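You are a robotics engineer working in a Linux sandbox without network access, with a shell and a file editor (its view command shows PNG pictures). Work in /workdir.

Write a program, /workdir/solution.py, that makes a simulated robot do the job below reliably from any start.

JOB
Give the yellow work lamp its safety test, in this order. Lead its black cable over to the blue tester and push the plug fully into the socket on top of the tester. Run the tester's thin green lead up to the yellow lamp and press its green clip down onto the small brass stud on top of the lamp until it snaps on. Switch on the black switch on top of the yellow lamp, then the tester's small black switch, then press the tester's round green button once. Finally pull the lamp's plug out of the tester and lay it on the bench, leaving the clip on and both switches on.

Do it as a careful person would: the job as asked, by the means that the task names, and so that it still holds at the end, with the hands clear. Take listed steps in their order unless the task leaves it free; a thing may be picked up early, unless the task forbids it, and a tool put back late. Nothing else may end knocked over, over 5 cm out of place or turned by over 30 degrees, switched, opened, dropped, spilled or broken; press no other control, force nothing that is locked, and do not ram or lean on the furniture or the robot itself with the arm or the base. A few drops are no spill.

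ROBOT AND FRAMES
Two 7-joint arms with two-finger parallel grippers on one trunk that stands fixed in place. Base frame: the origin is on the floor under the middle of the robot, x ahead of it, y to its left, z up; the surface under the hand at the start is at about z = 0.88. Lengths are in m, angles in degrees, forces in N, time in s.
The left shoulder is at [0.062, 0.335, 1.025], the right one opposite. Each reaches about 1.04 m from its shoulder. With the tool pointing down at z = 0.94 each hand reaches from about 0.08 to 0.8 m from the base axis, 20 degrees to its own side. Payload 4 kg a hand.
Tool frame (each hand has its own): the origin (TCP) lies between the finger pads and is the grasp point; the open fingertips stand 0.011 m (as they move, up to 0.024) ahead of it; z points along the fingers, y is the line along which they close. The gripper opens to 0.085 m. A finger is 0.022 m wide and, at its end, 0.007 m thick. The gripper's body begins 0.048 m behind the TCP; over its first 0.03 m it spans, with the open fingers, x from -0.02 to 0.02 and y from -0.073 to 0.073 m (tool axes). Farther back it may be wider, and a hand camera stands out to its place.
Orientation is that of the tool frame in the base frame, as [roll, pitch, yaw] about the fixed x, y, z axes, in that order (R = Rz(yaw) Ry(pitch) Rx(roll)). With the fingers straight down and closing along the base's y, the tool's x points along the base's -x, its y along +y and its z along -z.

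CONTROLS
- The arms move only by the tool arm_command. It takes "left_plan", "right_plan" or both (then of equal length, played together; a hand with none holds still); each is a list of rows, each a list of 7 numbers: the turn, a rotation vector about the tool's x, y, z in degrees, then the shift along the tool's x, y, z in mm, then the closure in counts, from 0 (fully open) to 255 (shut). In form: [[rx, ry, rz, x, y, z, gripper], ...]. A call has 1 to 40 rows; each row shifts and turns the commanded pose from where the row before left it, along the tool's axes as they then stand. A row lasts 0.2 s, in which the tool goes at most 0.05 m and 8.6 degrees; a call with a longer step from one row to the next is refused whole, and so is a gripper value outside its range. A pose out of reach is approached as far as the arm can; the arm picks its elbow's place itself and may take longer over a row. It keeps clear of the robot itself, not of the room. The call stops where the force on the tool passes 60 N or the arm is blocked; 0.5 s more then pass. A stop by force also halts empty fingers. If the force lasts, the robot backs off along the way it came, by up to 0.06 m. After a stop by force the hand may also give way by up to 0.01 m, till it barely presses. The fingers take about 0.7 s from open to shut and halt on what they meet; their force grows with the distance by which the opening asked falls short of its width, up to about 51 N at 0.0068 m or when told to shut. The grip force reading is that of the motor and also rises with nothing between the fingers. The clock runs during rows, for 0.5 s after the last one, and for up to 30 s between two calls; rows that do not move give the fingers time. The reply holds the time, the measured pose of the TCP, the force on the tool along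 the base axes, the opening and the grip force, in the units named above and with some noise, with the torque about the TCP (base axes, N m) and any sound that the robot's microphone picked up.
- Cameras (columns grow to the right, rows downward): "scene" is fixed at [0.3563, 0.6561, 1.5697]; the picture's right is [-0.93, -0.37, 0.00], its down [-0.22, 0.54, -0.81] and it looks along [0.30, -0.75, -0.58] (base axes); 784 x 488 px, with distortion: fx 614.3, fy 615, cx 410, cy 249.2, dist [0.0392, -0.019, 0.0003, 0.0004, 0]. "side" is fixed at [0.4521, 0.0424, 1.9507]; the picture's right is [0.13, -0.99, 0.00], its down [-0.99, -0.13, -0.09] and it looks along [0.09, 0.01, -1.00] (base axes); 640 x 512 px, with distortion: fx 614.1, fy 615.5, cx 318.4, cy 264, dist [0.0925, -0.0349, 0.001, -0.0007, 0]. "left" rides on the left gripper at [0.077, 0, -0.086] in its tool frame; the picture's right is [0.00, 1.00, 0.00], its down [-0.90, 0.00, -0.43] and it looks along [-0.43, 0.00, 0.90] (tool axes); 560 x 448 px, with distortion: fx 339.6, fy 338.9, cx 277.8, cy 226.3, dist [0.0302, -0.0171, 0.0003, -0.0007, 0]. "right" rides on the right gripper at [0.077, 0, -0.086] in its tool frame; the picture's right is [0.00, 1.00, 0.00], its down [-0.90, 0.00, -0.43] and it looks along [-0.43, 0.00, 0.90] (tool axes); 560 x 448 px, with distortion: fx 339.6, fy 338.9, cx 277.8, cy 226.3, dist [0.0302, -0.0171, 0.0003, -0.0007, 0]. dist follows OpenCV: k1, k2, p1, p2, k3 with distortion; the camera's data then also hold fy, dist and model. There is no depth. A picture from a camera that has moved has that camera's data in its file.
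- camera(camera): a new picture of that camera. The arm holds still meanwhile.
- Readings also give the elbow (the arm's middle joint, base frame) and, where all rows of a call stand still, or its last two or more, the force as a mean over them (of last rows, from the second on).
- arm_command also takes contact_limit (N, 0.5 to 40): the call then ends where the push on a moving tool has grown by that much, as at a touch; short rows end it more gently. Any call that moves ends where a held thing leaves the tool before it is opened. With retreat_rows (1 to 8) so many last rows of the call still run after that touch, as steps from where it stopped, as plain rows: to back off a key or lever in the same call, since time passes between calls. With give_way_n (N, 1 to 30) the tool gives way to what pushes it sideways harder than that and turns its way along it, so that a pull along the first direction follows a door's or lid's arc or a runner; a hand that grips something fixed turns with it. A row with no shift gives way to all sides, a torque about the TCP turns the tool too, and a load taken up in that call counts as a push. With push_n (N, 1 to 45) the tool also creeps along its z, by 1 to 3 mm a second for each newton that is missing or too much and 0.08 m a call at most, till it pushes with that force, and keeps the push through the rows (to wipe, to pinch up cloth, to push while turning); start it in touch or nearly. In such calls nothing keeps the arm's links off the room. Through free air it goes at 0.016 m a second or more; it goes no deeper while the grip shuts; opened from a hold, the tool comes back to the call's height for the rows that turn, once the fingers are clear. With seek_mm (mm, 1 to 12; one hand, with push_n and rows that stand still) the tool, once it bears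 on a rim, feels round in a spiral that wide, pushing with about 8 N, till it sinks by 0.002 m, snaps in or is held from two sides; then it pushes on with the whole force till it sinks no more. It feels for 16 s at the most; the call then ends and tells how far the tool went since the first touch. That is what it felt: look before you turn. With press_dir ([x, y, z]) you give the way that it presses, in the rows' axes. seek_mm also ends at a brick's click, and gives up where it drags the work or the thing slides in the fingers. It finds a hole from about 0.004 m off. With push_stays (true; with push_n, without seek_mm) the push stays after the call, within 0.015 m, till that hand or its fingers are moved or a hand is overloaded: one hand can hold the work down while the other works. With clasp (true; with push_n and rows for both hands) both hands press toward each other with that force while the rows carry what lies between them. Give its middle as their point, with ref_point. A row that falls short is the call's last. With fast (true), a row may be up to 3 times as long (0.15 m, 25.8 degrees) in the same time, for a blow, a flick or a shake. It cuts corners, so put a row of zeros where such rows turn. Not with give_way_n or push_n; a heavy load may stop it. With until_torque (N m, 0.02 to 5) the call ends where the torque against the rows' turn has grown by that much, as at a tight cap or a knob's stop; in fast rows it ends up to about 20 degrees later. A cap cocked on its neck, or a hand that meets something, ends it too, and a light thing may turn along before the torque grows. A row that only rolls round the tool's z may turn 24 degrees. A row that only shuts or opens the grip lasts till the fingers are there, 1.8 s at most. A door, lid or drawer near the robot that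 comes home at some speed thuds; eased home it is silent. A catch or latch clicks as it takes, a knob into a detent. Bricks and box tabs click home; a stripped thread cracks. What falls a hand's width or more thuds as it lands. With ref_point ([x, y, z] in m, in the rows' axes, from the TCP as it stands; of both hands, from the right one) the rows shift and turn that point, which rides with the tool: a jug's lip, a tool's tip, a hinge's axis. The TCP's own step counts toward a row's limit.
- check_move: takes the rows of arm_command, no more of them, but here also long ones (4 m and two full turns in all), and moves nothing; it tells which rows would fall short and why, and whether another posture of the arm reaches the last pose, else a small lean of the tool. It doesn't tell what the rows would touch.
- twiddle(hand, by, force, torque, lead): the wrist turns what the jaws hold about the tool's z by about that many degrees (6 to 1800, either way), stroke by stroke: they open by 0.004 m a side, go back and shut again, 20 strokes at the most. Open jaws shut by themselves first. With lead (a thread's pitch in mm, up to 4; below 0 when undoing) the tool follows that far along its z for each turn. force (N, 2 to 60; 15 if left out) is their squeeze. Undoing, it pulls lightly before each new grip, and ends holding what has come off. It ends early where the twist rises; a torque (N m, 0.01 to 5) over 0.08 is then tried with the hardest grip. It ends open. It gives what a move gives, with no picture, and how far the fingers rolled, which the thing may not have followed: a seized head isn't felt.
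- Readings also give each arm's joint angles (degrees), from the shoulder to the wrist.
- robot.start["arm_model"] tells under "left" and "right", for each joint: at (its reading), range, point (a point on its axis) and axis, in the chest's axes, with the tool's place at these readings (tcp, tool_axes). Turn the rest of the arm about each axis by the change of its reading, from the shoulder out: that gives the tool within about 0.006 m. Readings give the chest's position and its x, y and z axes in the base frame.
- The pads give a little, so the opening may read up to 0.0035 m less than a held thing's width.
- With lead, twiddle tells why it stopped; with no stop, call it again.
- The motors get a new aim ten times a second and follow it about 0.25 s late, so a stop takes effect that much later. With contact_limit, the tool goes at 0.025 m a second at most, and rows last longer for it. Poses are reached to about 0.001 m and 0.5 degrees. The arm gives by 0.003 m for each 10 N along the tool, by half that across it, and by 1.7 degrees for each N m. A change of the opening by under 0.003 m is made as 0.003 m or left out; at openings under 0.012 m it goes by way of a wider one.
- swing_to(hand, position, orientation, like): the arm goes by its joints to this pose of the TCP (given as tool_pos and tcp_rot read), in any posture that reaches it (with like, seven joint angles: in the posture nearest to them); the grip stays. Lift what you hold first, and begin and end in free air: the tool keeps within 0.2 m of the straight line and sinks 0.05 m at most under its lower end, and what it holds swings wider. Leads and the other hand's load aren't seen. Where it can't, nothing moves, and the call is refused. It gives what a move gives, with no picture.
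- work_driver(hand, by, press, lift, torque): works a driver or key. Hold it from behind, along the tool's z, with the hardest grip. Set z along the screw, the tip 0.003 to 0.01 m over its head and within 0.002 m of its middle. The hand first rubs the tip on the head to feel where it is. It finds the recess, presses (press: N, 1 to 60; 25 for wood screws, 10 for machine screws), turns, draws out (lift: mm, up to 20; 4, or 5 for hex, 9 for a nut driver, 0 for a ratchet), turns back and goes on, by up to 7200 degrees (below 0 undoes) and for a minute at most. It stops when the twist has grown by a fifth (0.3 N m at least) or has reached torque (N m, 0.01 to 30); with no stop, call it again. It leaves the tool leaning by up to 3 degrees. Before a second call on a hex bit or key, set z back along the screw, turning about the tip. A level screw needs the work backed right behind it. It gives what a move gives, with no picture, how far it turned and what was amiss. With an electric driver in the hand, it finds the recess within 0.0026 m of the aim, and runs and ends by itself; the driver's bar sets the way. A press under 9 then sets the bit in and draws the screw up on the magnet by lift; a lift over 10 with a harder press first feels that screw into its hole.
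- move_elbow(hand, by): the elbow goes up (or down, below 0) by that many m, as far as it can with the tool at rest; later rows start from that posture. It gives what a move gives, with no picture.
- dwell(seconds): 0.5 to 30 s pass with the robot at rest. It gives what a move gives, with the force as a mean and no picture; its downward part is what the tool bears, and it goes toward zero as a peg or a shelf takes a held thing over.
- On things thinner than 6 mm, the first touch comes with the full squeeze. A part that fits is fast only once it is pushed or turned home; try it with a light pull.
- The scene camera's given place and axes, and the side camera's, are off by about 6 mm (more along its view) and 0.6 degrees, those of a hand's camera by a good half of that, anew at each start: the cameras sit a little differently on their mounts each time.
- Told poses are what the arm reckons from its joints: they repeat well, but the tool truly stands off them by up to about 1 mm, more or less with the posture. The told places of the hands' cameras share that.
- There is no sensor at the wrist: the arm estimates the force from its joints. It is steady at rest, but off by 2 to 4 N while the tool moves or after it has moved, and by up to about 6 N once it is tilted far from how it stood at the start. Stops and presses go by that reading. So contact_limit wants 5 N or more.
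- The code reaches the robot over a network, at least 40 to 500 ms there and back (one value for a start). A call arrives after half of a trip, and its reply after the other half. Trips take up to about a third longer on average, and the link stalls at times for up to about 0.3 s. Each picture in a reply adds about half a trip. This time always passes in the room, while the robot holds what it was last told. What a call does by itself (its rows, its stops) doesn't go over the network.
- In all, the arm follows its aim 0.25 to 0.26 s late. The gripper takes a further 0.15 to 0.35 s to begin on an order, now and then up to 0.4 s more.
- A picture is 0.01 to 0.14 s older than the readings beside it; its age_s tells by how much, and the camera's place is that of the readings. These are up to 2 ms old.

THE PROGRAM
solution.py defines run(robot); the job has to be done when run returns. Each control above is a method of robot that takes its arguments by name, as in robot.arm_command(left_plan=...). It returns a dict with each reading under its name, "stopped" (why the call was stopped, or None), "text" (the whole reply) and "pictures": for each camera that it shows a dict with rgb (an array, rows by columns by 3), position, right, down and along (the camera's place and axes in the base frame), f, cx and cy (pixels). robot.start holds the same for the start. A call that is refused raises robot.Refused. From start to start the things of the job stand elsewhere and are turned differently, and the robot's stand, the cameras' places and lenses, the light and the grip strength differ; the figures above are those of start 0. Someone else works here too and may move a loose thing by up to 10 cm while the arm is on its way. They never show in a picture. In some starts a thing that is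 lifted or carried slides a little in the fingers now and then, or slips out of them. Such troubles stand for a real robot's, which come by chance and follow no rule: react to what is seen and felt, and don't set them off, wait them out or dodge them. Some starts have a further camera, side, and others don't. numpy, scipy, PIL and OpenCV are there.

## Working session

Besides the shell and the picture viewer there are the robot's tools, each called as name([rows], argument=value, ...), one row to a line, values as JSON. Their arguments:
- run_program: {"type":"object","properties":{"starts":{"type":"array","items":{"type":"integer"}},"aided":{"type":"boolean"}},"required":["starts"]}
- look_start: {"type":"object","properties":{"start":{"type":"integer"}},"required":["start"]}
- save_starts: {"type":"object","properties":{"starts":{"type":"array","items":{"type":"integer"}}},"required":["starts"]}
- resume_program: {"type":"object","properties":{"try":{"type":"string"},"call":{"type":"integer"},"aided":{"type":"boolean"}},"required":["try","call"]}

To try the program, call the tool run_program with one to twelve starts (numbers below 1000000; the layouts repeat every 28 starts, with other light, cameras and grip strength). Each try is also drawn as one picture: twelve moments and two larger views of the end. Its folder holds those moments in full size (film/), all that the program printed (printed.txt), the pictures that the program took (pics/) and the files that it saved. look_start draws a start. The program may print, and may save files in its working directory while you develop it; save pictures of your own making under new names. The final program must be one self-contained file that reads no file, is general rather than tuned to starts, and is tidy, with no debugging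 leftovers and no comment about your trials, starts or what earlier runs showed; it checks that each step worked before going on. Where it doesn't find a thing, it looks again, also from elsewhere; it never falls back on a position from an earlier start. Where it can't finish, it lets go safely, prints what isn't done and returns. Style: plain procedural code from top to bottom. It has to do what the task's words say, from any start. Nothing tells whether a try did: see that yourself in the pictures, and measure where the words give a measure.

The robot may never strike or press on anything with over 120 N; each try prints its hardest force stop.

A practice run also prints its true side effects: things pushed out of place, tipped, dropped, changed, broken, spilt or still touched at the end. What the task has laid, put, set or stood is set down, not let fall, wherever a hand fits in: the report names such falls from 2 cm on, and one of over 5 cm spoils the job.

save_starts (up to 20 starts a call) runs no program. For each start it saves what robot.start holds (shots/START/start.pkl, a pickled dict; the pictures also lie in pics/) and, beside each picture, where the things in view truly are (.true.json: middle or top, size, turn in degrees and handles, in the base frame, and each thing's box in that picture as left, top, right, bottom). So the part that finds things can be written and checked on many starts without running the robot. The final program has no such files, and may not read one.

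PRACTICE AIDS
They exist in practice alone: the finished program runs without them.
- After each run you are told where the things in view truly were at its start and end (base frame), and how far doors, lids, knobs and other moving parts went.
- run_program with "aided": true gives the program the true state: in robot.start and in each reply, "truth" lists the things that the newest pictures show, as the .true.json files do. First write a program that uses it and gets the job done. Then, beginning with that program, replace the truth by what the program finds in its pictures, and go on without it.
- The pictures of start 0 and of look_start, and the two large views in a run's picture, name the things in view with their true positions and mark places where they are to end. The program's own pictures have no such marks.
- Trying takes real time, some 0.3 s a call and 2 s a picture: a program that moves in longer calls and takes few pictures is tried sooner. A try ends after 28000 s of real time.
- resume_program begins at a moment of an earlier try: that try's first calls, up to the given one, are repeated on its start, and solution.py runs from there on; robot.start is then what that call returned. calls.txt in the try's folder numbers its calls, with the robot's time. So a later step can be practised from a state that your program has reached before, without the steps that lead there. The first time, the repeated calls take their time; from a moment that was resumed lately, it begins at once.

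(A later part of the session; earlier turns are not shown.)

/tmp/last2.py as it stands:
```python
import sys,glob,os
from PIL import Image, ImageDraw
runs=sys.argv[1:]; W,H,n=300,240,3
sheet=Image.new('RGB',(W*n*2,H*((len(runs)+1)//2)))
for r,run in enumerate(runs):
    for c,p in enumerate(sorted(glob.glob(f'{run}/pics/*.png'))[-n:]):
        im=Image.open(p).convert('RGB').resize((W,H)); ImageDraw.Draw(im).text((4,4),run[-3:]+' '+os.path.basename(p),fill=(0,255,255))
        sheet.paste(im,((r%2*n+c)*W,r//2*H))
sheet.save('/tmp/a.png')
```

run_program(starts=[505,508,511,514,517,520,523,526,529,532])

```text
start 505: the program ran to its end; ended at 334 s after 152 calls; force stops 0; side effects: none; picture: runs/063_start505/film.png
truly, at the start (base frame, m): yellow task lamp plug middle [0.926, 0.038, 0.902], turned -175.0 degrees; test outlet on top of the appliance tester middle [0.65, -0.195, 0.958], turned 90.0 degrees; yellow task lamp middle [0.545, 0.397, 0.967], turned 105.0 degrees; yellow task lamp switch middle [0.55, 0.398, 1.06], turned to -0.0 degrees (shut 0.0, open 60.0); appliance tester power switch middle [0.615, -0.035, 0.95], turned to -0.0 degrees (shut 0.0, open 60.0); appliance tester test button middle [0.62, -0.09, 0.944], slid to -0.0 (shut 0.0, open 0.004); voltage pen switch middle [0.467, -0.333, 0.908], turned to -0.0 degrees (shut 0.0, open 60.0); voltage pen middle [0.457, -0.385, 0.891], turned 170.0 degrees; heat gun dial middle [0.555, -0.6, 1.095], turned to 0.0 degrees (shut 0.0, open 120.0); earth test lead middle [0.509, -0.034, 0.883]; electrician bench second drawer middle [0.576, -0.312, 0.762], slid to 0.0 (shut 0.0, open 0.34); white flex offcut middle [0.432, 0.025, 0.883]
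truly, at the end (base frame, m): yellow task lamp plug middle [0.84, -0.085, 0.902], turned 121.0 degrees; test outlet on top of the appliance tester middle [0.65, -0.195, 0.958], turned 90.0 degrees; yellow task lamp middle [0.547, 0.396, 0.967], turned 108.0 degrees; yellow task lamp switch middle [0.543, 0.395, 1.06], turned to 60.0 degrees (shut 0.0, open 60.0); appliance tester power switch middle [0.625, -0.035, 0.95], turned to 60.0 degrees (shut 0.0, open 60.0); appliance tester test button middle [0.62, -0.09, 0.944], slid to -0.0 (shut 0.0, open 0.004); green earth clip middle [0.535, 0.434, 1.071], turned -57.0 degrees; heat gun dial middle [0.555, -0.6, 1.095], turned to 0.0 degrees (shut 0.0, open 120.0); red task lamp switch middle [0.695, 0.43, 1.06], turned to -0.0 degrees (shut 0.0, open 60.0); voltage pen switch middle [0.467, -0.333, 0.908], turned to -0.0 degrees (shut 0.0, open 60.0); voltage pen middle [0.457, -0.385, 0.891], turned 170.0 degrees; earth test lead middle [0.45, 0.201, 0.912]; red task lamp middle [0.7, 0.43, 0.967], turned -90.0 degrees; ceiling rose middle [0.81, 0.41, 1.467], turned -89.0 degrees; ceiling rose middle [0.81, 0.31, 1.467], turned -89.0 degrees
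truly, parts that move: yellow task lamp switch turns from 0 (shut) to 60 (open) degrees: -0 at the start, -0 to 60 on the way, 60 at the end; appliance tester power switch turns from 0 (shut) to 60 (open) degrees: -0 at the start, -0 to 60 on the way, 60 at the end; appliance tester test button slides from 0 (shut) to 4 (open) mm: -0 at the start, -0 to 2.3 on the way, -0 at the end; voltage pen switch turns from 0 (shut) to 60 (open) degrees: -0 at the start, -0 to -0 on the way, -0 at the end; heat gun dial turns from 0 (shut) to 120 (open) degrees: 0 at the start, 0 to 0 on the way, 0 at the end; electrician bench second drawer slides from 0 (shut) to 340 (open) mm: 0 at the start, 0 to 0 on the way, 0 at the end; red task lamp switch turns from 0 (shut) to 60 (open) degrees: -0 at the start, -0 to -0 on the way, -0 at the end; electrician bench first drawer slides from 0 (shut) to 340 (open) mm: 0 at the start, 0 to 0 on the way, 0 at the end
Done: find the tester and the lamp
Done: plug the lamp into the tester
Done: keep both switches off till the clip is on
Done: snap the clip onto the stud
Done: keep both switches off till their turn
Done: switch the lamp on
Done: switch the tester on
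Done: press the test button
Done: unplug the lamp and lay the plug on the bench
Done: see that the clip and both switches are still on

start 508: the program ran to its end; ended at 348 s after 160 calls; force stops 0; side effects: none; picture: runs/063_start508/film.png
truly, at the start (base frame, m): yellow task lamp plug middle [0.752, 0.047, 0.902], turned 173.0 degrees; test outlet on top of the appliance tester middle [0.55, -0.145, 0.958], turned 90.0 degrees; yellow task lamp middle [0.614, 0.165, 0.967], turned -173.0 degrees; yellow task lamp switch middle [0.613, 0.17, 1.06], turned to -0.0 degrees (shut 0.0, open 60.0); appliance tester power switch middle [0.515, 0.015, 0.95], turned to -0.0 degrees (shut 0.0, open 60.0); appliance tester test button middle [0.52, -0.04, 0.944], slid to -0.0 (shut 0.0, open 0.004); voltage pen switch middle [0.367, -0.283, 0.908], turned to -0.0 degrees (shut 0.0, open 60.0); heat gun dial middle [0.455, -0.55, 1.095], turned to 0.0 degrees (shut 0.0, open 120.0); voltage pen middle [0.357, -0.335, 0.891], turned 170.0 degrees; heat gun lead middle [0.712, -0.478, 1.041]; electrician bench second drawer middle [0.476, -0.262, 0.762], slid to 0.0 (shut 0.0, open 0.34); green earth clip middle [0.47, 0.17, 0.897], turned -90.0 degrees; white flex offcut middle [0.332, 0.075, 0.883]; earth test lead middle [0.409, 0.016, 0.883]; ceiling rose middle [0.71, 0.26, 1.467], turned -88.0 degrees; red task lamp switch middle [0.595, 0.48, 1.06], turned to -0.0 degrees (shut 0.0, open 60.0)
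truly, at the end (base frame, m): yellow task lamp plug middle [0.706, 0.009, 0.899], turned 73.0 degrees; test outlet on top of the appliance tester middle [0.55, -0.145, 0.958], turned 90.0 degrees; yellow task lamp middle [0.615, 0.164, 0.967], turned -173.0 degrees; yellow task lamp switch middle [0.615, 0.159, 1.06], turned to 60.0 degrees (shut 0.0, open 60.0); appliance tester power switch middle [0.525, 0.015, 0.95], turned to 60.0 degrees (shut 0.0, open 60.0); appliance tester test button middle [0.52, -0.04, 0.944], slid to -0.0 (shut 0.0, open 0.004); heat gun dial middle [0.455, -0.55, 1.095], turned to 0.0 degrees (shut 0.0, open 120.0); red task lamp switch middle [0.595, 0.48, 1.06], turned to -0.0 degrees (shut 0.0, open 60.0); green earth clip middle [0.575, 0.159, 1.071], turned -30.0 degrees; ceiling rose middle [0.71, 0.26, 1.467], turned -88.0 degrees; red task lamp middle [0.6, 0.48, 0.967], turned -90.0 degrees; voltage pen switch middle [0.367, -0.283, 0.908], turned to -0.0 degrees (shut 0.0, open 60.0); cross screwdriver middle [0.703, -0.2, 1.465], turned -92.0 degrees; voltage pen middle [0.357, -0.335, 0.891], turned 170.0 degrees; heat gun lead middle [0.712, -0.478, 1.041]; hank of earth sleeving middle [0.717, 0.125, 1.461], turned -90.0 degrees
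truly, parts that move: yellow task lamp switch turns from 0 (shut) to 60 (open) degrees: -0 at the start, -0 to 60 on the way, 60 at the end; appliance tester power switch turns from 0 (shut) to 60 (open) degrees: -0 at the start, -0 to 60 on the way, 60 at the end; appliance tester test button slides from 0 (shut) to 4 (open) mm: -0 at the start, -0 to 3.5 on the way, -0 at the end; voltage pen switch turns from 0 (shut) to 60 (open) degrees: -0 at the start, -0 to -0 on the way, -0 at the end; heat gun dial turns from 0 (shut) to 120 (open) degrees: 0 at the start, 0 to 0 on the way, 0 at the end; electrician bench second drawer slides from 0 (shut) to 340 (open) mm: 0 at the start, 0 to 0 on the way, 0 at the end; red task lamp switch turns from 0 (shut) to 60 (open) degrees: -0 at the start, -0 to -0 on the way, -0 at the end; electrician bench first drawer slides from 0 (shut) to 340 (open) mm: 0 at the start, 0 to 0 on the way, 0 at the end
Done: find the tester and the lamp
Done: plug the lamp into the tester
Done: keep both switches off till the clip is on
Done: snap the clip onto the stud
Done: keep both switches off till their turn
Done: switch the lamp on
Done: switch the tester on
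Done: press the test button
Done: unplug the lamp and lay the plug on the bench
Done: see that the clip and both switches are still on

start 511: the program ran to its end; ended at 349 s after 170 calls; force stops 0; side effects: none; picture: runs/063_start511/film.png
truly, at the start (base frame, m): yellow task lamp plug middle [0.822, 0.161, 0.902], turned -116.0 degrees; test outlet on top of the appliance tester middle [0.55, -0.195, 0.958], turned 90.0 degrees; yellow task lamp middle [0.55, 0.272, 0.967], turned 169.0 degrees; yellow task lamp switch middle [0.551, 0.277, 1.06], turned to -0.0 degrees (shut 0.0, open 60.0); appliance tester power switch middle [0.515, -0.035, 0.95], turned to -0.0 degrees (shut 0.0, open 60.0); appliance tester test button middle [0.52, -0.09, 0.944], slid to -0.0 (shut 0.0, open 0.004); voltage pen switch middle [0.367, -0.333, 0.908], turned to -0.0 degrees (shut 0.0, open 60.0); voltage pen middle [0.357, -0.385, 0.891], turned 170.0 degrees; electrician bench second drawer middle [0.476, -0.312, 0.762], slid to 0.0 (shut 0.0, open 0.34); earth test lead middle [0.409, -0.034, 0.883]; heat gun lead middle [0.712, -0.528, 1.041]; red task lamp switch middle [0.595, 0.43, 1.06], turned to -0.0 degrees (shut 0.0, open 60.0); green earth clip middle [0.47, 0.12, 0.897], turned -90.0 degrees; white flex offcut middle [0.332, 0.025, 0.883]; ceiling rose middle [0.71, 0.21, 1.467], turned -88.0 degrees
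truly, at the end (base frame, m): yellow task lamp plug middle [0.722, 0.062, 0.898], turned 79.0 degrees; test outlet on top of the appliance tester middle [0.55, -0.195, 0.958], turned 90.0 degrees; yellow task lamp middle [0.55, 0.272, 0.967], turned 169.0 degrees; yellow task lamp switch middle [0.549, 0.267, 1.06], turned to 60.0 degrees (shut 0.0, open 60.0); appliance tester power switch middle [0.525, -0.035, 0.95], turned to 60.0 degrees (shut 0.0, open 60.0); appliance tester test button middle [0.52, -0.09, 0.944], slid to -0.0 (shut 0.0, open 0.004); green earth clip middle [0.511, 0.28, 1.071], turned -30.0 degrees; red task lamp switch middle [0.595, 0.43, 1.06], turned to -0.0 degrees (shut 0.0, open 60.0); heat gun dial middle [0.455, -0.6, 1.095], turned to 0.0 degrees (shut 0.0, open 120.0); box of cable clips middle [0.697, -0.442, 1.472], turned -92.0 degrees; red task lamp middle [0.6, 0.43, 0.967], turned -90.0 degrees; cross screwdriver middle [0.703, -0.25, 1.465], turned -92.0 degrees; voltage pen switch middle [0.367, -0.333, 0.908], turned to -0.0 degrees (shut 0.0, open 60.0); ceiling rose middle [0.71, 0.21, 1.467], turned -88.0 degrees; voltage pen middle [0.357, -0.385, 0.891], turned 170.0 degrees; heat gun lead middle [0.712, -0.528, 1.041]
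truly, parts that move: yellow task lamp switch turns from 0 (shut) to 60 (open) degrees: -0 at the start, -0 to 60 on the way, 60 at the end; appliance tester power switch turns from 0 (shut) to 60 (open) degrees: -0 at the start, -0 to 60 on the way, 60 at the end; appliance tester test button slides from 0 (shut) to 4 (open) mm: -0 at the start, -0 to 3.5 on the way, -0 at the end; voltage pen switch turns from 0 (shut) to 60 (open) degrees: -0 at the start, -0 to -0 on the way, -0 at the end; electrician bench second drawer slides from 0 (shut) to 340 (open) mm: 0 at the start, 0 to 0 on the way, 0 at the end; red task lamp switch turns from 0 (shut) to 60 (open) degrees: -0 at the start, -0 to -0 on the way, -0 at the end; electrician bench first drawer slides from 0 (shut) to 340 (open) mm: 0 at the start, 0 to 0 on the way, 0 at the end; heat gun dial turns from 0 (shut) to 120 (open) degrees: 0 at the start, 0 to 0 on the way, 0 at the end
Done: find the tester and the lamp
Done: plug the lamp into the tester
Done: keep both switches off till the clip is on
Done: snap the clip onto the stud
Done: keep both switches off till their turn
Done: switch the lamp on
Done: switch the tester on
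Done: press the test button
Done: unplug the lamp and lay the plug on the bench
Done: see that the clip and both switches are still on

start 514: the program ran to its end; ended at 314 s after 143 calls; force stops 0; side effects: none; picture: runs/063_start514/film.png
truly, at the start (base frame, m): yellow task lamp plug middle [0.792, -0.186, 0.9], turned -58.0 degrees; test outlet on top of the appliance tester middle [0.6, -0.245, 0.958], turned 90.0 degrees; yellow task lamp middle [0.555, 0.208, 0.967], turned 13.0 degrees; yellow task lamp switch middle [0.556, 0.203, 1.06], turned to -0.0 degrees (shut 0.0, open 60.0); appliance tester power switch middle [0.565, -0.085, 0.95], turned to -0.0 degrees (shut 0.0, open 60.0); appliance tester test button middle [0.57, -0.14, 0.944], slid to -0.0 (shut 0.0, open 0.004); earth test lead middle [0.459, -0.084, 0.883]; white flex offcut middle [0.382, -0.025, 0.883]; voltage pen switch middle [0.417, -0.382, 0.908], turned to -0.0 degrees (shut 0.0, open 60.0); green earth clip middle [0.52, 0.07, 0.897], turned -90.0 degrees; red task lamp switch middle [0.645, 0.38, 1.06], turned to -0.0 degrees (shut 0.0, open 60.0)
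truly, at the end (base frame, m): yellow task lamp plug middle [0.795, -0.147, 0.9], turned -56.0 degrees; test outlet on top of the appliance tester middle [0.6, -0.245, 0.958], turned 90.0 degrees; yellow task lamp middle [0.555, 0.208, 0.967], turned 13.0 degrees; yellow task lamp switch middle [0.554, 0.213, 1.06], turned to 60.0 degrees (shut 0.0, open 60.0); appliance tester power switch middle [0.575, -0.085, 0.95], turned to 60.0 degrees (shut 0.0, open 60.0); appliance tester test button middle [0.57, -0.14, 0.944], slid to -0.0 (shut 0.0, open 0.004); green earth clip middle [0.594, 0.217, 1.071], turned -10.0 degrees; red task lamp switch middle [0.645, 0.38, 1.06], turned to -0.0 degrees (shut 0.0, open 60.0); heat gun dial middle [0.506, -0.65, 1.095], turned to 0.0 degrees (shut 0.0, open 120.0); voltage pen switch middle [0.417, -0.382, 0.908], turned to -0.0 degrees (shut 0.0, open 60.0); red task lamp middle [0.65, 0.38, 0.967], turned -90.0 degrees; voltage pen middle [0.408, -0.435, 0.891], turned 170.0 degrees; ceiling rose middle [0.76, 0.26, 1.467], turned -89.0 degrees; ceiling rose middle [0.76, 0.16, 1.467], turned -88.0 degrees
truly, parts that move: yellow task lamp switch turns from 0 (shut) to 60 (open) degrees: -0 at the start, -0 to 60 on the way, 60 at the end; appliance tester power switch turns from 0 (shut) to 60 (open) degrees: -0 at the start, -0 to 60 on the way, 60 at the end; appliance tester test button slides from 0 (shut) to 4 (open) mm: -0 at the start, -0 to 3.7 on the way, -0 at the end; voltage pen switch turns from 0 (shut) to 60 (open) degrees: -0 at the start, -0 to -0 on the way, -0 at the end; red task lamp switch turns from 0 (shut) to 60 (open) degrees: -0 at the start, -0 to -0 on the way, -0 at the end; heat gun dial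 turns from 0 (shut) to 120 (open) degrees: 0 at the start, 0 to 0 on the way, 0 at the end; electrician bench second drawer slides from 0 (shut) to 340 (open) mm: 0 at the start, 0 to 0 on the way, 0 at the end; electrician bench first drawer slides from 0 (shut) to 340 (open) mm: 0 at the start, 0 to 0 on the way, 0 at the end
Done: find the tester and the lamp
Done: plug the lamp into the tester
Done: keep both switches off till the clip is on
Done: snap the clip onto the stud
Done: keep both switches off till their turn
Done: switch the lamp on
Done: switch the tester on
Done: press the test button
Done: unplug the lamp and lay the plug on the bench
Done: see that the clip and both switches are still on

start 517: the program ran to its end; ended at 286 s after 134 calls; force stops 0; side effects: none; picture: runs/063_start517/film.png
truly, at the start (base frame, m): yellow task lamp plug middle [0.706, -0.009, 0.901], turned 52.0 degrees; test outlet on top of the appliance tester middle [0.55, -0.195, 0.958], turned 90.0 degrees; yellow task lamp middle [0.61, 0.126, 0.967], turned 88.0 degrees; yellow task lamp switch middle [0.615, 0.126, 1.06], turned to -0.0 degrees (shut 0.0, open 60.0); appliance tester power switch middle [0.515, -0.035, 0.95], turned to -0.0 degrees (shut 0.0, open 60.0); appliance tester test button middle [0.52, -0.09, 0.944], slid to -0.0 (shut 0.0, open 0.004); green earth clip middle [0.47, 0.12, 0.897], turned -90.0 degrees; cross screwdriver middle [0.703, -0.25, 1.465], turned -92.0 degrees; voltage pen switch middle [0.367, -0.333, 0.908], turned to -0.0 degrees (shut 0.0, open 60.0); white flex offcut middle [0.332, 0.025, 0.883]; earth test lead middle [0.409, -0.034, 0.883]; hank of earth sleeving middle [0.717, 0.075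, 1.461], turned -90.0 degrees; hank of earth sleeving middle [0.717, -0.045, 1.461], turned -90.0 degrees; red task lamp switch middle [0.595, 0.43, 1.06], turned to -0.0 degrees (shut 0.0, open 60.0); voltage pen middle [0.357, -0.385, 0.891], turned 170.0 degrees
truly, at the end (base frame, m): yellow task lamp plug middle [0.706, -0.084, 0.901], turned 80.0 degrees; test outlet on top of the appliance tester middle [0.55, -0.195, 0.958], turned 90.0 degrees; yellow task lamp middle [0.61, 0.125, 0.967], turned 88.0 degrees; yellow task lamp switch middle [0.605, 0.125, 1.06], turned to 60.0 degrees (shut 0.0, open 60.0); appliance tester power switch middle [0.525, -0.035, 0.95], turned to 60.0 degrees (shut 0.0, open 60.0); appliance tester test button middle [0.52, -0.09, 0.944], slid to -0.0 (shut 0.0, open 0.004); red task lamp switch middle [0.595, 0.43, 1.06], turned to -0.0 degrees (shut 0.0, open 60.0); heat gun dial middle [0.455, -0.6, 1.095], turned to 0.0 degrees (shut 0.0, open 120.0); green earth clip middle [0.611, 0.165, 1.071], turned -68.0 degrees; red task lamp middle [0.6, 0.43, 0.967], turned -90.0 degrees; cross screwdriver middle [0.703, -0.25, 1.465], turned -92.0 degrees; voltage pen switch middle [0.367, -0.333, 0.908], turned to -0.0 degrees (shut 0.0, open 60.0); voltage pen middle [0.357, -0.385, 0.891], turned 170.0 degrees; heat gun lead middle [0.712, -0.528, 1.041]
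truly, parts that move: yellow task lamp switch turns from 0 (shut) to 60 (open) degrees: -0 at the start, -0 to 60 on the way, 60 at the end; appliance tester power switch turns from 0 (shut) to 60 (open) degrees: -0 at the start, -0 to 60 on the way, 60 at the end; appliance tester test button slides from 0 (shut) to 4 (open) mm: -0 at the start, -0 to 3.6 on the way, -0 at the end; voltage pen switch turns from 0 (shut) to 60 (open) degrees: -0 at the start, -0 to -0 on the way, -0 at the end; red task lamp switch turns from 0 (shut) to 60 (open) degrees: -0 at the start, -0 to -0 on the way, -0 at the end; electrician bench second drawer slides from 0 (shut) to 340 (open) mm: 0 at the start, 0 to 0 on the way, 0 at the end; electrician bench first drawer slides from 0 (shut) to 340 (open) mm: 0 at the start, 0 to 0 on the way, 0 at the end; heat gun dial turns from 0 (shut) to 120 (open) degrees: 0 at the start, 0 to 0 on the way, 0 at the end
Done: find the tester and the lamp
Done: plug the lamp into the tester
Done: keep both switches off till the clip is on
Done: snap the clip onto the stud
Done: keep both switches off till their turn
Done: switch the lamp on
Done: switch the tester on
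Done: press the test button
Done: unplug the lamp and lay the plug on the bench
Done: see that the clip and both switches are still on

start 520: the program ran to its end; ended at 387 s after 184 calls; force stops 0; side effects: none; picture: runs/063_start520/film.png
truly, at the start (base frame, m): yellow task lamp plug middle [0.748, 0.105, 0.902], turned 11.0 degrees; test outlet on top of the appliance tester middle [0.65, -0.195, 0.958], turned 90.0 degrees; yellow task lamp middle [0.867, 0.073, 0.967], turned 110.0 degrees; yellow task lamp switch middle [0.872, 0.075, 1.06], turned to -0.0 degrees (shut 0.0, open 60.0); appliance tester power switch middle [0.615, -0.035, 0.95], turned to -0.0 degrees (shut 0.0, open 60.0); appliance tester test button middle [0.62, -0.09, 0.944], slid to -0.0 (shut 0.0, open 0.004); voltage pen switch middle [0.467, -0.333, 0.908], turned to -0.0 degrees (shut 0.0, open 60.0); voltage pen middle [0.457, -0.385, 0.891], turned 170.0 degrees; heat gun dial middle [0.555, -0.6, 1.095], turned to 0.0 degrees (shut 0.0, open 120.0); earth test lead middle [0.509, -0.034, 0.883]; electrician bench second drawer middle [0.576, -0.312, 0.762], slid to 0.0 (shut 0.0, open 0.34); white flex offcut middle [0.432, 0.025, 0.883]
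truly, at the end (base frame, m): yellow task lamp plug middle [0.71, 0.089, 0.901], turned 37.0 degrees; test outlet on top of the appliance tester middle [0.65, -0.195, 0.958], turned 90.0 degrees; yellow task lamp middle [0.868, 0.074, 0.967], turned 121.0 degrees; yellow task lamp switch middle [0.864, 0.072, 1.06], turned to 60.0 degrees (shut 0.0, open 60.0); appliance tester power switch middle [0.625, -0.035, 0.95], turned to 60.0 degrees (shut 0.0, open 60.0); appliance tester test button middle [0.62, -0.09, 0.944], slid to -0.0 (shut 0.0, open 0.004); heat gun dial middle [0.555, -0.6, 1.095], turned to 0.0 degrees (shut 0.0, open 120.0); voltage pen switch middle [0.467, -0.333, 0.908], turned to -0.0 degrees (shut 0.0, open 60.0); voltage pen middle [0.457, -0.385, 0.891], turned 170.0 degrees; red task lamp middle [0.7, 0.43, 0.967], turned -90.0 degrees; ceiling rose middle [0.81, 0.31, 1.467], turned -89.0 degrees
truly, parts that move: yellow task lamp switch turns from 0 (shut) to 60 (open) degrees: -0 at the start, -0 to 60 on the way, 60 at the end; appliance tester power switch turns from 0 (shut) to 60 (open) degrees: -0 at the start, -0 to 60 on the way, 60 at the end; appliance tester test button slides from 0 (shut) to 4 (open) mm: -0 at the start, -0 to 3.5 on the way, -0 at the end; voltage pen switch turns from 0 (shut) to 60 (open) degrees: -0 at the start, -0 to -0 on the way, -0 at the end; heat gun dial turns from 0 (shut) to 120 (open) degrees: 0 at the start, 0 to 0 on the way, 0 at the end; electrician bench second drawer slides from 0 (shut) to 340 (open) mm: 0 at the start, 0 to 0 on the way, 0 at the end; electrician bench first drawer slides from 0 (shut) to 340 (open) mm: 0 at the start, 0 to 0 on the way, 0 at the end; red task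 lamp switch turns from 0 (shut) to 60 (open) degrees: -0 at the start, -0 to -0 on the way, -0 at the end
Done: find the tester and the lamp
Done: plug the lamp into the tester
Done: keep both switches off till the clip is on
Done: snap the clip onto the stud
Done: keep both switches off till their turn
Done: switch the lamp on
Done: switch the tester on
Done: press the test button
Done: unplug the lamp and lay the plug on the bench
Done: see that the clip and both switches are still on

start 523: the program ran to its end; ended at 466 s after 186 calls; force stops 0; side effects: none; picture: runs/063_start523/film.png
truly, at the start (base frame, m): yellow task lamp plug middle [0.792, 0.241, 0.902], turned 73.0 degrees; test outlet on top of the appliance tester middle [0.55, -0.195, 0.958], turned 90.0 degrees; yellow task lamp middle [0.746, 0.103, 0.967], turned -162.0 degrees; yellow task lamp switch middle [0.744, 0.108, 1.06], turned to -0.0 degrees (shut 0.0, open 60.0); appliance tester power switch middle [0.515, -0.035, 0.95], turned to -0.0 degrees (shut 0.0, open 60.0); appliance tester test button middle [0.52, -0.09, 0.944], slid to -0.0 (shut 0.0, open 0.004); voltage pen switch middle [0.367, -0.333, 0.908], turned to -0.0 degrees (shut 0.0, open 60.0); voltage pen middle [0.357, -0.385, 0.891], turned 170.0 degrees; electrician bench second drawer middle [0.476, -0.312, 0.762], slid to 0.0 (shut 0.0, open 0.34); earth test lead middle [0.409, -0.034, 0.883]; heat gun lead middle [0.712, -0.528, 1.041]; green earth clip middle [0.47, 0.12, 0.897], turned -90.0 degrees; ceiling rose middle [0.71, 0.21, 1.467], turned -88.0 degrees; white flex offcut middle [0.332, 0.025, 0.883]; red task lamp switch middle [0.595, 0.43, 1.06], turned to -0.0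 degrees (shut 0.0, open 60.0); hank of earth sleeving middle [0.717, 0.075, 1.461], turned -90.0 degrees
truly, at the end (base frame, m): yellow task lamp plug middle [0.726, -0.063, 0.902], turned -178.0 degrees; test outlet on top of the appliance tester middle [0.55, -0.195, 0.958], turned 90.0 degrees; yellow task lamp middle [0.745, 0.101, 0.967], turned -161.0 degrees; yellow task lamp switch middle [0.747, 0.096, 1.06], turned to 60.0 degrees (shut 0.0, open 60.0); appliance tester power switch middle [0.525, -0.035, 0.95], turned to 60.0 degrees (shut 0.0, open 60.0); appliance tester test button middle [0.52, -0.09, 0.944], slid to -0.0 (shut 0.0, open 0.004); red task lamp switch middle [0.595, 0.43, 1.06], turned to -0.0 degrees (shut 0.0, open 60.0); heat gun dial middle [0.455, -0.6, 1.095], turned to 0.0 degrees (shut 0.0, open 120.0); ceiling rose middle [0.71, 0.31, 1.467], turned -89.0 degrees; red task lamp middle [0.6, 0.43, 0.967], turned -90.0 degrees; cross screwdriver middle [0.703, -0.25, 1.465], turned -92.0 degrees; voltage pen switch middle [0.367, -0.333, 0.908], turned to -0.0 degrees (shut 0.0, open 60.0); ceiling rose middle [0.71, 0.21, 1.467], turned -88.0 degrees; voltage pen middle [0.357, -0.385, 0.891], turned 170.0 degrees; heat gun lead middle [0.712, -0.528, 1.041]; ceiling rose middle [0.808, 0.31, 1.467], turned -86.0 degrees
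truly, parts that move: yellow task lamp switch turns from 0 (shut) to 60 (open) degrees: -0 at the start, -0 to 60 on the way, 60 at the end; appliance tester power switch turns from 0 (shut) to 60 (open) degrees: -0 at the start, -0 to 60 on the way, 60 at the end; appliance tester test button slides from 0 (shut) to 4 (open) mm: -0 at the start, -0 to 3.6 on the way, -0 at the end; voltage pen switch turns from 0 (shut) to 60 (open) degrees: -0 at the start, -0 to -0 on the way, -0 at the end; electrician bench second drawer slides from 0 (shut) to 340 (open) mm: 0 at the start, 0 to 0 on the way, 0 at the end; red task lamp switch turns from 0 (shut) to 60 (open) degrees: -0 at the start, -0 to -0 on the way, -0 at the end; electrician bench first drawer slides from 0 (shut) to 340 (open) mm: 0 at the start, 0 to 0 on the way, 0 at the end; heat gun dial turns from 0 (shut) to 120 (open) degrees: 0 at the start, 0 to 0 on the way, 0 at the end
Done: find the tester and the lamp
Done: plug the lamp into the tester
Done: keep both switches off till the clip is on
Done: snap the clip onto the stud
Done: keep both switches off till their turn
Done: switch the lamp on
Done: switch the tester on
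Done: press the test button
Done: unplug the lamp and lay the plug on the bench
Done: see that the clip and both switches are still on

start 526: the program ran to its end; ended at 316 s after 142 calls; force stops 0; side effects: none; picture: runs/063_start526/film.png
truly, at the start (base frame, m): yellow task lamp plug middle [0.833, -0.133, 0.902], turned -99.0 degrees; test outlet on top of the appliance tester middle [0.6, -0.195, 0.958], turned 90.0 degrees; yellow task lamp middle [0.846, 0.197, 0.967], turned -6.0 degrees; yellow task lamp switch middle [0.846, 0.192, 1.06], turned to -0.0 degrees (shut 0.0, open 60.0); appliance tester power switch middle [0.565, -0.035, 0.95], turned to -0.0 degrees (shut 0.0, open 60.0); appliance tester test button middle [0.57, -0.09, 0.944], slid to -0.0 (shut 0.0, open 0.004); voltage pen switch middle [0.417, -0.333, 0.908], turned to -0.0 degrees (shut 0.0, open 60.0); voltage pen middle [0.407, -0.385, 0.891], turned 170.0 degrees; earth test lead middle [0.459, -0.034, 0.883]; electrician bench second drawer middle [0.526, -0.312, 0.762], slid to 0.0 (shut 0.0, open 0.34); white flex offcut middle [0.382, 0.025, 0.883]; green earth clip middle [0.52, 0.12, 0.897], turned -90.0 degrees; heat gun lead middle [0.762, -0.528, 1.041]
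truly, at the end (base frame, m): yellow task lamp plug middle [0.74, -0.025, 0.897], turned -73.0 degrees; test outlet on top of the appliance tester middle [0.6, -0.195, 0.958], turned 90.0 degrees; yellow task lamp middle [0.845, 0.195, 0.967], turned -7.0 degrees; yellow task lamp switch middle [0.845, 0.2, 1.06], turned to 60.0 degrees (shut 0.0, open 60.0); appliance tester power switch middle [0.575, -0.035, 0.95], turned to 60.0 degrees (shut 0.0, open 60.0); appliance tester test button middle [0.57, -0.09, 0.944], slid to -0.0 (shut 0.0, open 0.004); heat gun dial middle [0.505, -0.6, 1.095], turned to 0.0 degrees (shut 0.0, open 120.0); red task lamp switch middle [0.645, 0.43, 1.06], turned to -0.0 degrees (shut 0.0, open 60.0); voltage pen switch middle [0.417, -0.333, 0.908], turned to -0.0 degrees (shut 0.0, open 60.0); voltage pen middle [0.407, -0.385, 0.891], turned 170.0 degrees; red task lamp middle [0.65, 0.43, 0.967], turned -90.0 degrees; box of cable clips middle [0.747, -0.442, 1.472], turned -92.0 degrees; cross screwdriver middle [0.753, -0.25, 1.465], turned -92.0 degrees; box of cable clips middle [0.747, -0.535, 1.472], turned -89.0 degrees; heat gun lead middle [0.762, -0.528, 1.041]
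truly, parts that move: yellow task lamp switch turns from 0 (shut) to 60 (open) degrees: -0 at the start, -0 to 60 on the way, 60 at the end; appliance tester power switch turns from 0 (shut) to 60 (open) degrees: -0 at the start, -0 to 60 on the way, 60 at the end; appliance tester test button slides from 0 (shut) to 4 (open) mm: -0 at the start, -0 to 3.1 on the way, -0 at the end; voltage pen switch turns from 0 (shut) to 60 (open) degrees: -0 at the start, -0 to -0 on the way, -0 at the end; electrician bench second drawer slides from 0 (shut) to 340 (open) mm: 0 at the start, 0 to 0 on the way, 0 at the end; red task lamp switch turns from 0 (shut) to 60 (open) degrees: -0 at the start, -0 to -0 on the way, -0 at the end; electrician bench first drawer slides from 0 (shut) to 340 (open) mm: 0 at the start, 0 to 0 on the way, 0 at the end; heat gun dial turns from 0 (shut) to 120 (open) degrees: 0 at the start, 0 to 0 on the way, 0 at the end
Done: find the tester and the lamp
Done: plug the lamp into the tester
Done: keep both switches off till the clip is on
Done: snap the clip onto the stud
Done: keep both switches off till their turn
Done: switch the lamp on
Done: switch the tester on
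Done: press the test button
Done: unplug the lamp and lay the plug on the bench
Done: see that the clip and both switches are still on

start 529: the program ran to its end; ended at 351 s after 168 calls; force stops 0; side effects: none; picture: runs/063_start529/film.png
truly, at the start (base frame, m): yellow task lamp plug middle [0.9, -0.088, 0.902], turned -109.0 degrees; test outlet on top of the appliance tester middle [0.65, -0.245, 0.958], turned 90.0 degrees; yellow task lamp middle [0.526, 0.259, 0.967], turned 91.0 degrees; yellow task lamp switch middle [0.531, 0.259, 1.06], turned to -0.0 degrees (shut 0.0, open 60.0); appliance tester power switch middle [0.615, -0.085, 0.95], turned to -0.0 degrees (shut 0.0, open 60.0); appliance tester test button middle [0.62, -0.14, 0.944], slid to -0.0 (shut 0.0, open 0.004); voltage pen switch middle [0.467, -0.383, 0.908], turned to -0.0 degrees (shut 0.0, open 60.0); voltage pen middle [0.457, -0.435, 0.891], turned 170.0 degrees; earth test lead middle [0.509, -0.084, 0.883]; white flex offcut middle [0.432, -0.025, 0.883]; electrician bench second drawer middle [0.576, -0.362, 0.762], slid to 0.0 (shut 0.0, open 0.34)
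truly, at the end (base frame, m): yellow task lamp plug middle [0.785, -0.142, 0.898], turned -73.0 degrees; test outlet on top of the appliance tester middle [0.65, -0.245, 0.958], turned 90.0 degrees; yellow task lamp middle [0.526, 0.258, 0.967], turned 91.0 degrees; yellow task lamp switch middle [0.521, 0.258, 1.06], turned to 60.0 degrees (shut 0.0, open 60.0); appliance tester power switch middle [0.625, -0.085, 0.95], turned to 60.0 degrees (shut 0.0, open 60.0); appliance tester test button middle [0.62, -0.14, 0.944], slid to -0.0 (shut 0.0, open 0.004); green earth clip middle [0.525, 0.298, 1.071], turned -50.0 degrees; red task lamp switch middle [0.695, 0.38, 1.06], turned to -0.0 degrees (shut 0.0, open 60.0); voltage pen switch middle [0.467, -0.383, 0.908], turned to -0.0 degrees (shut 0.0, open 60.0); voltage pen middle [0.457, -0.435, 0.891], turned 170.0 degrees; red task lamp middle [0.7, 0.38, 0.967], turned -90.0 degrees; cross screwdriver middle [0.803, -0.3, 1.465], turned -92.0 degrees; earth test lead middle [0.441, 0.096, 0.908]
truly, parts that move: yellow task lamp switch turns from 0 (shut) to 60 (open) degrees: -0 at the start, -0 to 60 on the way, 60 at the end; appliance tester power switch turns from 0 (shut) to 60 (open) degrees: -0 at the start, -0 to 60 on the way, 60 at the end; appliance tester test button slides from 0 (shut) to 4 (open) mm: -0 at the start, -0 to 2.8 on the way, -0 at the end; voltage pen switch turns from 0 (shut) to 60 (open) degrees: -0 at the start, -0 to -0 on the way, -0 at the end; electrician bench second drawer slides from 0 (shut) to 340 (open) mm: 0 at the start, 0 to 0 on the way, 0 at the end; red task lamp switch turns from 0 (shut) to 60 (open) degrees: -0 at the start, -0 to -0 on the way, -0 at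 the end; electrician bench first drawer slides from 0 (shut) to 340 (open) mm: 0 at the start, 0 to 0 on the way, 0 at the end
Done: find the tester and the lamp
Done: plug the lamp into the tester
Done: keep both switches off till the clip is on
Done: snap the clip onto the stud
Done: keep both switches off till their turn
Done: switch the lamp on
Done: switch the tester on
Done: press the test button
Done: unplug the lamp and lay the plug on the bench
Done: see that the clip and both switches are still on

start 532: the program ran to its end; ended at 319 s after 138 calls; force stops 0; side effects: none; picture: runs/063_start532/film.png
truly, at the start (base frame, m): yellow task lamp plug middle [0.871, 0.069, 0.902], turned 174.0 degrees; test outlet on top of the appliance tester middle [0.6, -0.195, 0.958], turned 90.0 degrees; yellow task lamp middle [0.613, 0.248, 0.967], turned 11.0 degrees; yellow task lamp switch middle [0.614, 0.243, 1.06], turned to -0.0 degrees (shut 0.0, open 60.0); appliance tester power switch middle [0.565, -0.035, 0.95], turned to -0.0 degrees (shut 0.0, open 60.0); appliance tester test button middle [0.57, -0.09, 0.944], slid to -0.0 (shut 0.0, open 0.004); voltage pen switch middle [0.417, -0.333, 0.908], turned to -0.0 degrees (shut 0.0, open 60.0); voltage pen middle [0.407, -0.385, 0.891], turned 170.0 degrees; earth test lead middle [0.459, -0.034, 0.883]; electrician bench second drawer middle [0.526, -0.312, 0.762], slid to 0.0 (shut 0.0, open 0.34); white flex offcut middle [0.382, 0.025, 0.883]; green earth clip middle [0.52, 0.12, 0.897], turned -90.0 degrees; heat gun lead middle [0.762, -0.528, 1.041]
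truly, at the end (base frame, m): yellow task lamp plug middle [0.75, -0.025, 0.902], turned 129.0 degrees; test outlet on top of the appliance tester middle [0.6, -0.195, 0.958], turned 90.0 degrees; yellow task lamp middle [0.613, 0.248, 0.967], turned 11.0 degrees; yellow task lamp switch middle [0.612, 0.252, 1.06], turned to 60.0 degrees (shut 0.0, open 60.0); appliance tester power switch middle [0.575, -0.035, 0.95], turned to 60.0 degrees (shut 0.0, open 60.0); appliance tester test button middle [0.57, -0.09, 0.944], slid to -0.0 (shut 0.0, open 0.004); heat gun dial middle [0.505, -0.6, 1.095], turned to 0.0 degrees (shut 0.0, open 120.0); red task lamp switch middle [0.645, 0.43, 1.06], turned to -0.0 degrees (shut 0.0, open 60.0); green earth clip middle [0.653, 0.255, 1.071], turned -9.0 degrees; voltage pen switch middle [0.417, -0.333, 0.908], turned to -0.0 degrees (shut 0.0, open 60.0); voltage pen middle [0.407, -0.385, 0.891], turned 170.0 degrees; red task lamp middle [0.65, 0.43, 0.967], turned -90.0 degrees; ceiling rose middle [0.76, 0.41, 1.467], turned -89.0 degrees; ceiling rose middle [0.76, 0.31, 1.467], turned -89.0 degrees; ceiling rose middle [0.76, 0.21, 1.467], turned -88.0 degrees; heat gun lead middle [0.762, -0.528, 1.041]
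truly, parts that move: yellow task lamp switch turns from 0 (shut) to 60 (open) degrees: -0 at the start, -0 to 60 on the way, 60 at the end; appliance tester power switch turns from 0 (shut) to 60 (open) degrees: -0 at the start, -0 to 60 on the way, 60 at the end; appliance tester test button slides from 0 (shut) to 4 (open) mm: -0 at the start, -0 to 2.4 on the way, -0 at the end; voltage pen switch turns from 0 (shut) to 60 (open) degrees: -0 at the start, -0 to -0 on the way, -0 at the end; electrician bench second drawer slides from 0 (shut) to 340 (open) mm: 0 at the start, 0 to 0 on the way, 0 at the end; red task lamp switch turns from 0 (shut) to 60 (open) degrees: -0 at the start, -0 to -0 on the way, -0 at the end; heat gun dial turns from 0 (shut) to 120 (open) degrees: 0 at the start, 0 to 0 on the way, 0 at the end; electrician bench first drawer slides from 0 (shut) to 340 (open) mm: 0 at the start, 0 to 0 on the way, 0 at the end
Done: find the tester and the lamp
Done: plug the lamp into the tester
Done: keep both switches off till the clip is on
Done: snap the clip onto the stud
Done: keep both switches off till their turn
Done: switch the lamp on
Done: switch the tester on
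Done: press the test button
Done: unplug the lamp and lay the plug on the bench
Done: see that the clip and both switches are still on
```

```bash
cd /workdir; python3 /tmp/early.py runs/063*; python3 /tmp/last2.py runs/063*
```

```text
063_start505 ok blank 34 ready 247 test 260
063_start508 ok blank 210 ready 248 test 254
063_start511 ok blank 179 ready 219 test 226
063_start514 ok blank 32 ready 231 test 237
063_start517 ok blank 110 ready 210 test 216
063_start520 ok blank 100 ready 215 test 226
063_start523 ok blank 246 ready 377 test 384
063_start526 ok blank 33 ready 9999 test 239
063_start529 ok blank 105 ready 248 test 259
063_start532 ok blank 36 ready 233 test 240
```

View /tmp/a.png

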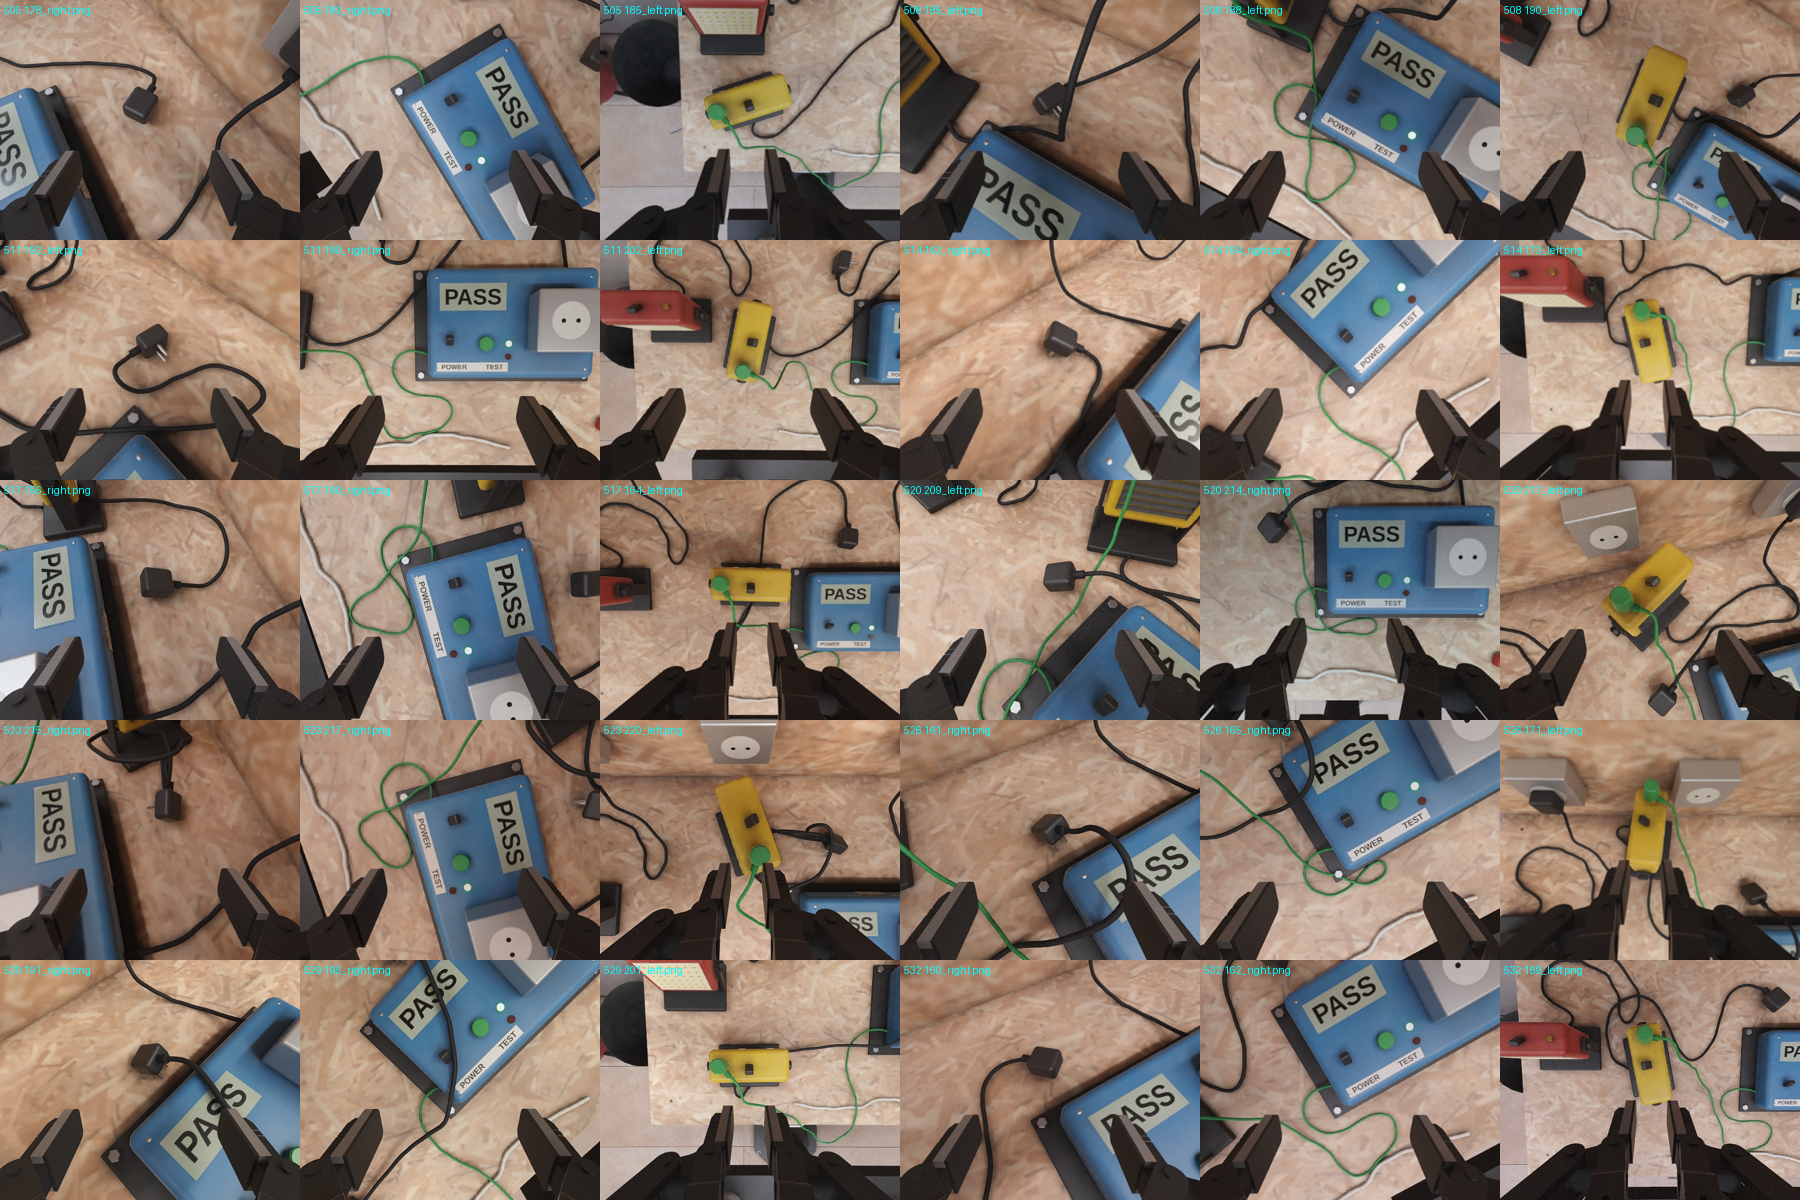

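```bash
cd /workdir; cmp solution.py runs/063_start532/solution.py && echo "same as the last run"; grep -nE "open\(|pickle|truth|import " solution.py; grep -ciE "trace\.txt|start [0-9]|layout" solution.py; python3 /tmp/early.py runs/061*; python3 /tmp/last2.py $(ls -d runs/061* | grep -vE "495|496")
```

```text
same as the last run
5:import itertools
6:import math
8:import cv2
9:import numpy as np
10:from scipy.optimize import least_squares
11:from scipy.spatial.distance import cdist
12:from scipy.spatial.transform import Rotation
0
061_start472 ok blank 126 ready 246 test 260
061_start473 ok blank 92 ready 217 test 227
061_start474 ok blank 116 ready 226 test 233
061_start475 ok blank 96 ready 208 test 213
061_start480 ok blank 217 ready 250 test 256
061_start481 ok blank 166 ready 208 test 214
061_start487 ok blank 91 ready 195 test 205
061_start491 ok blank 255 ready 318 test 323
061_start492 ok blank 169 ready 235 test 247
061_start495 (no test)
061_start496 (no test)
061_start498 ok blank 32 ready 201 test 207
```

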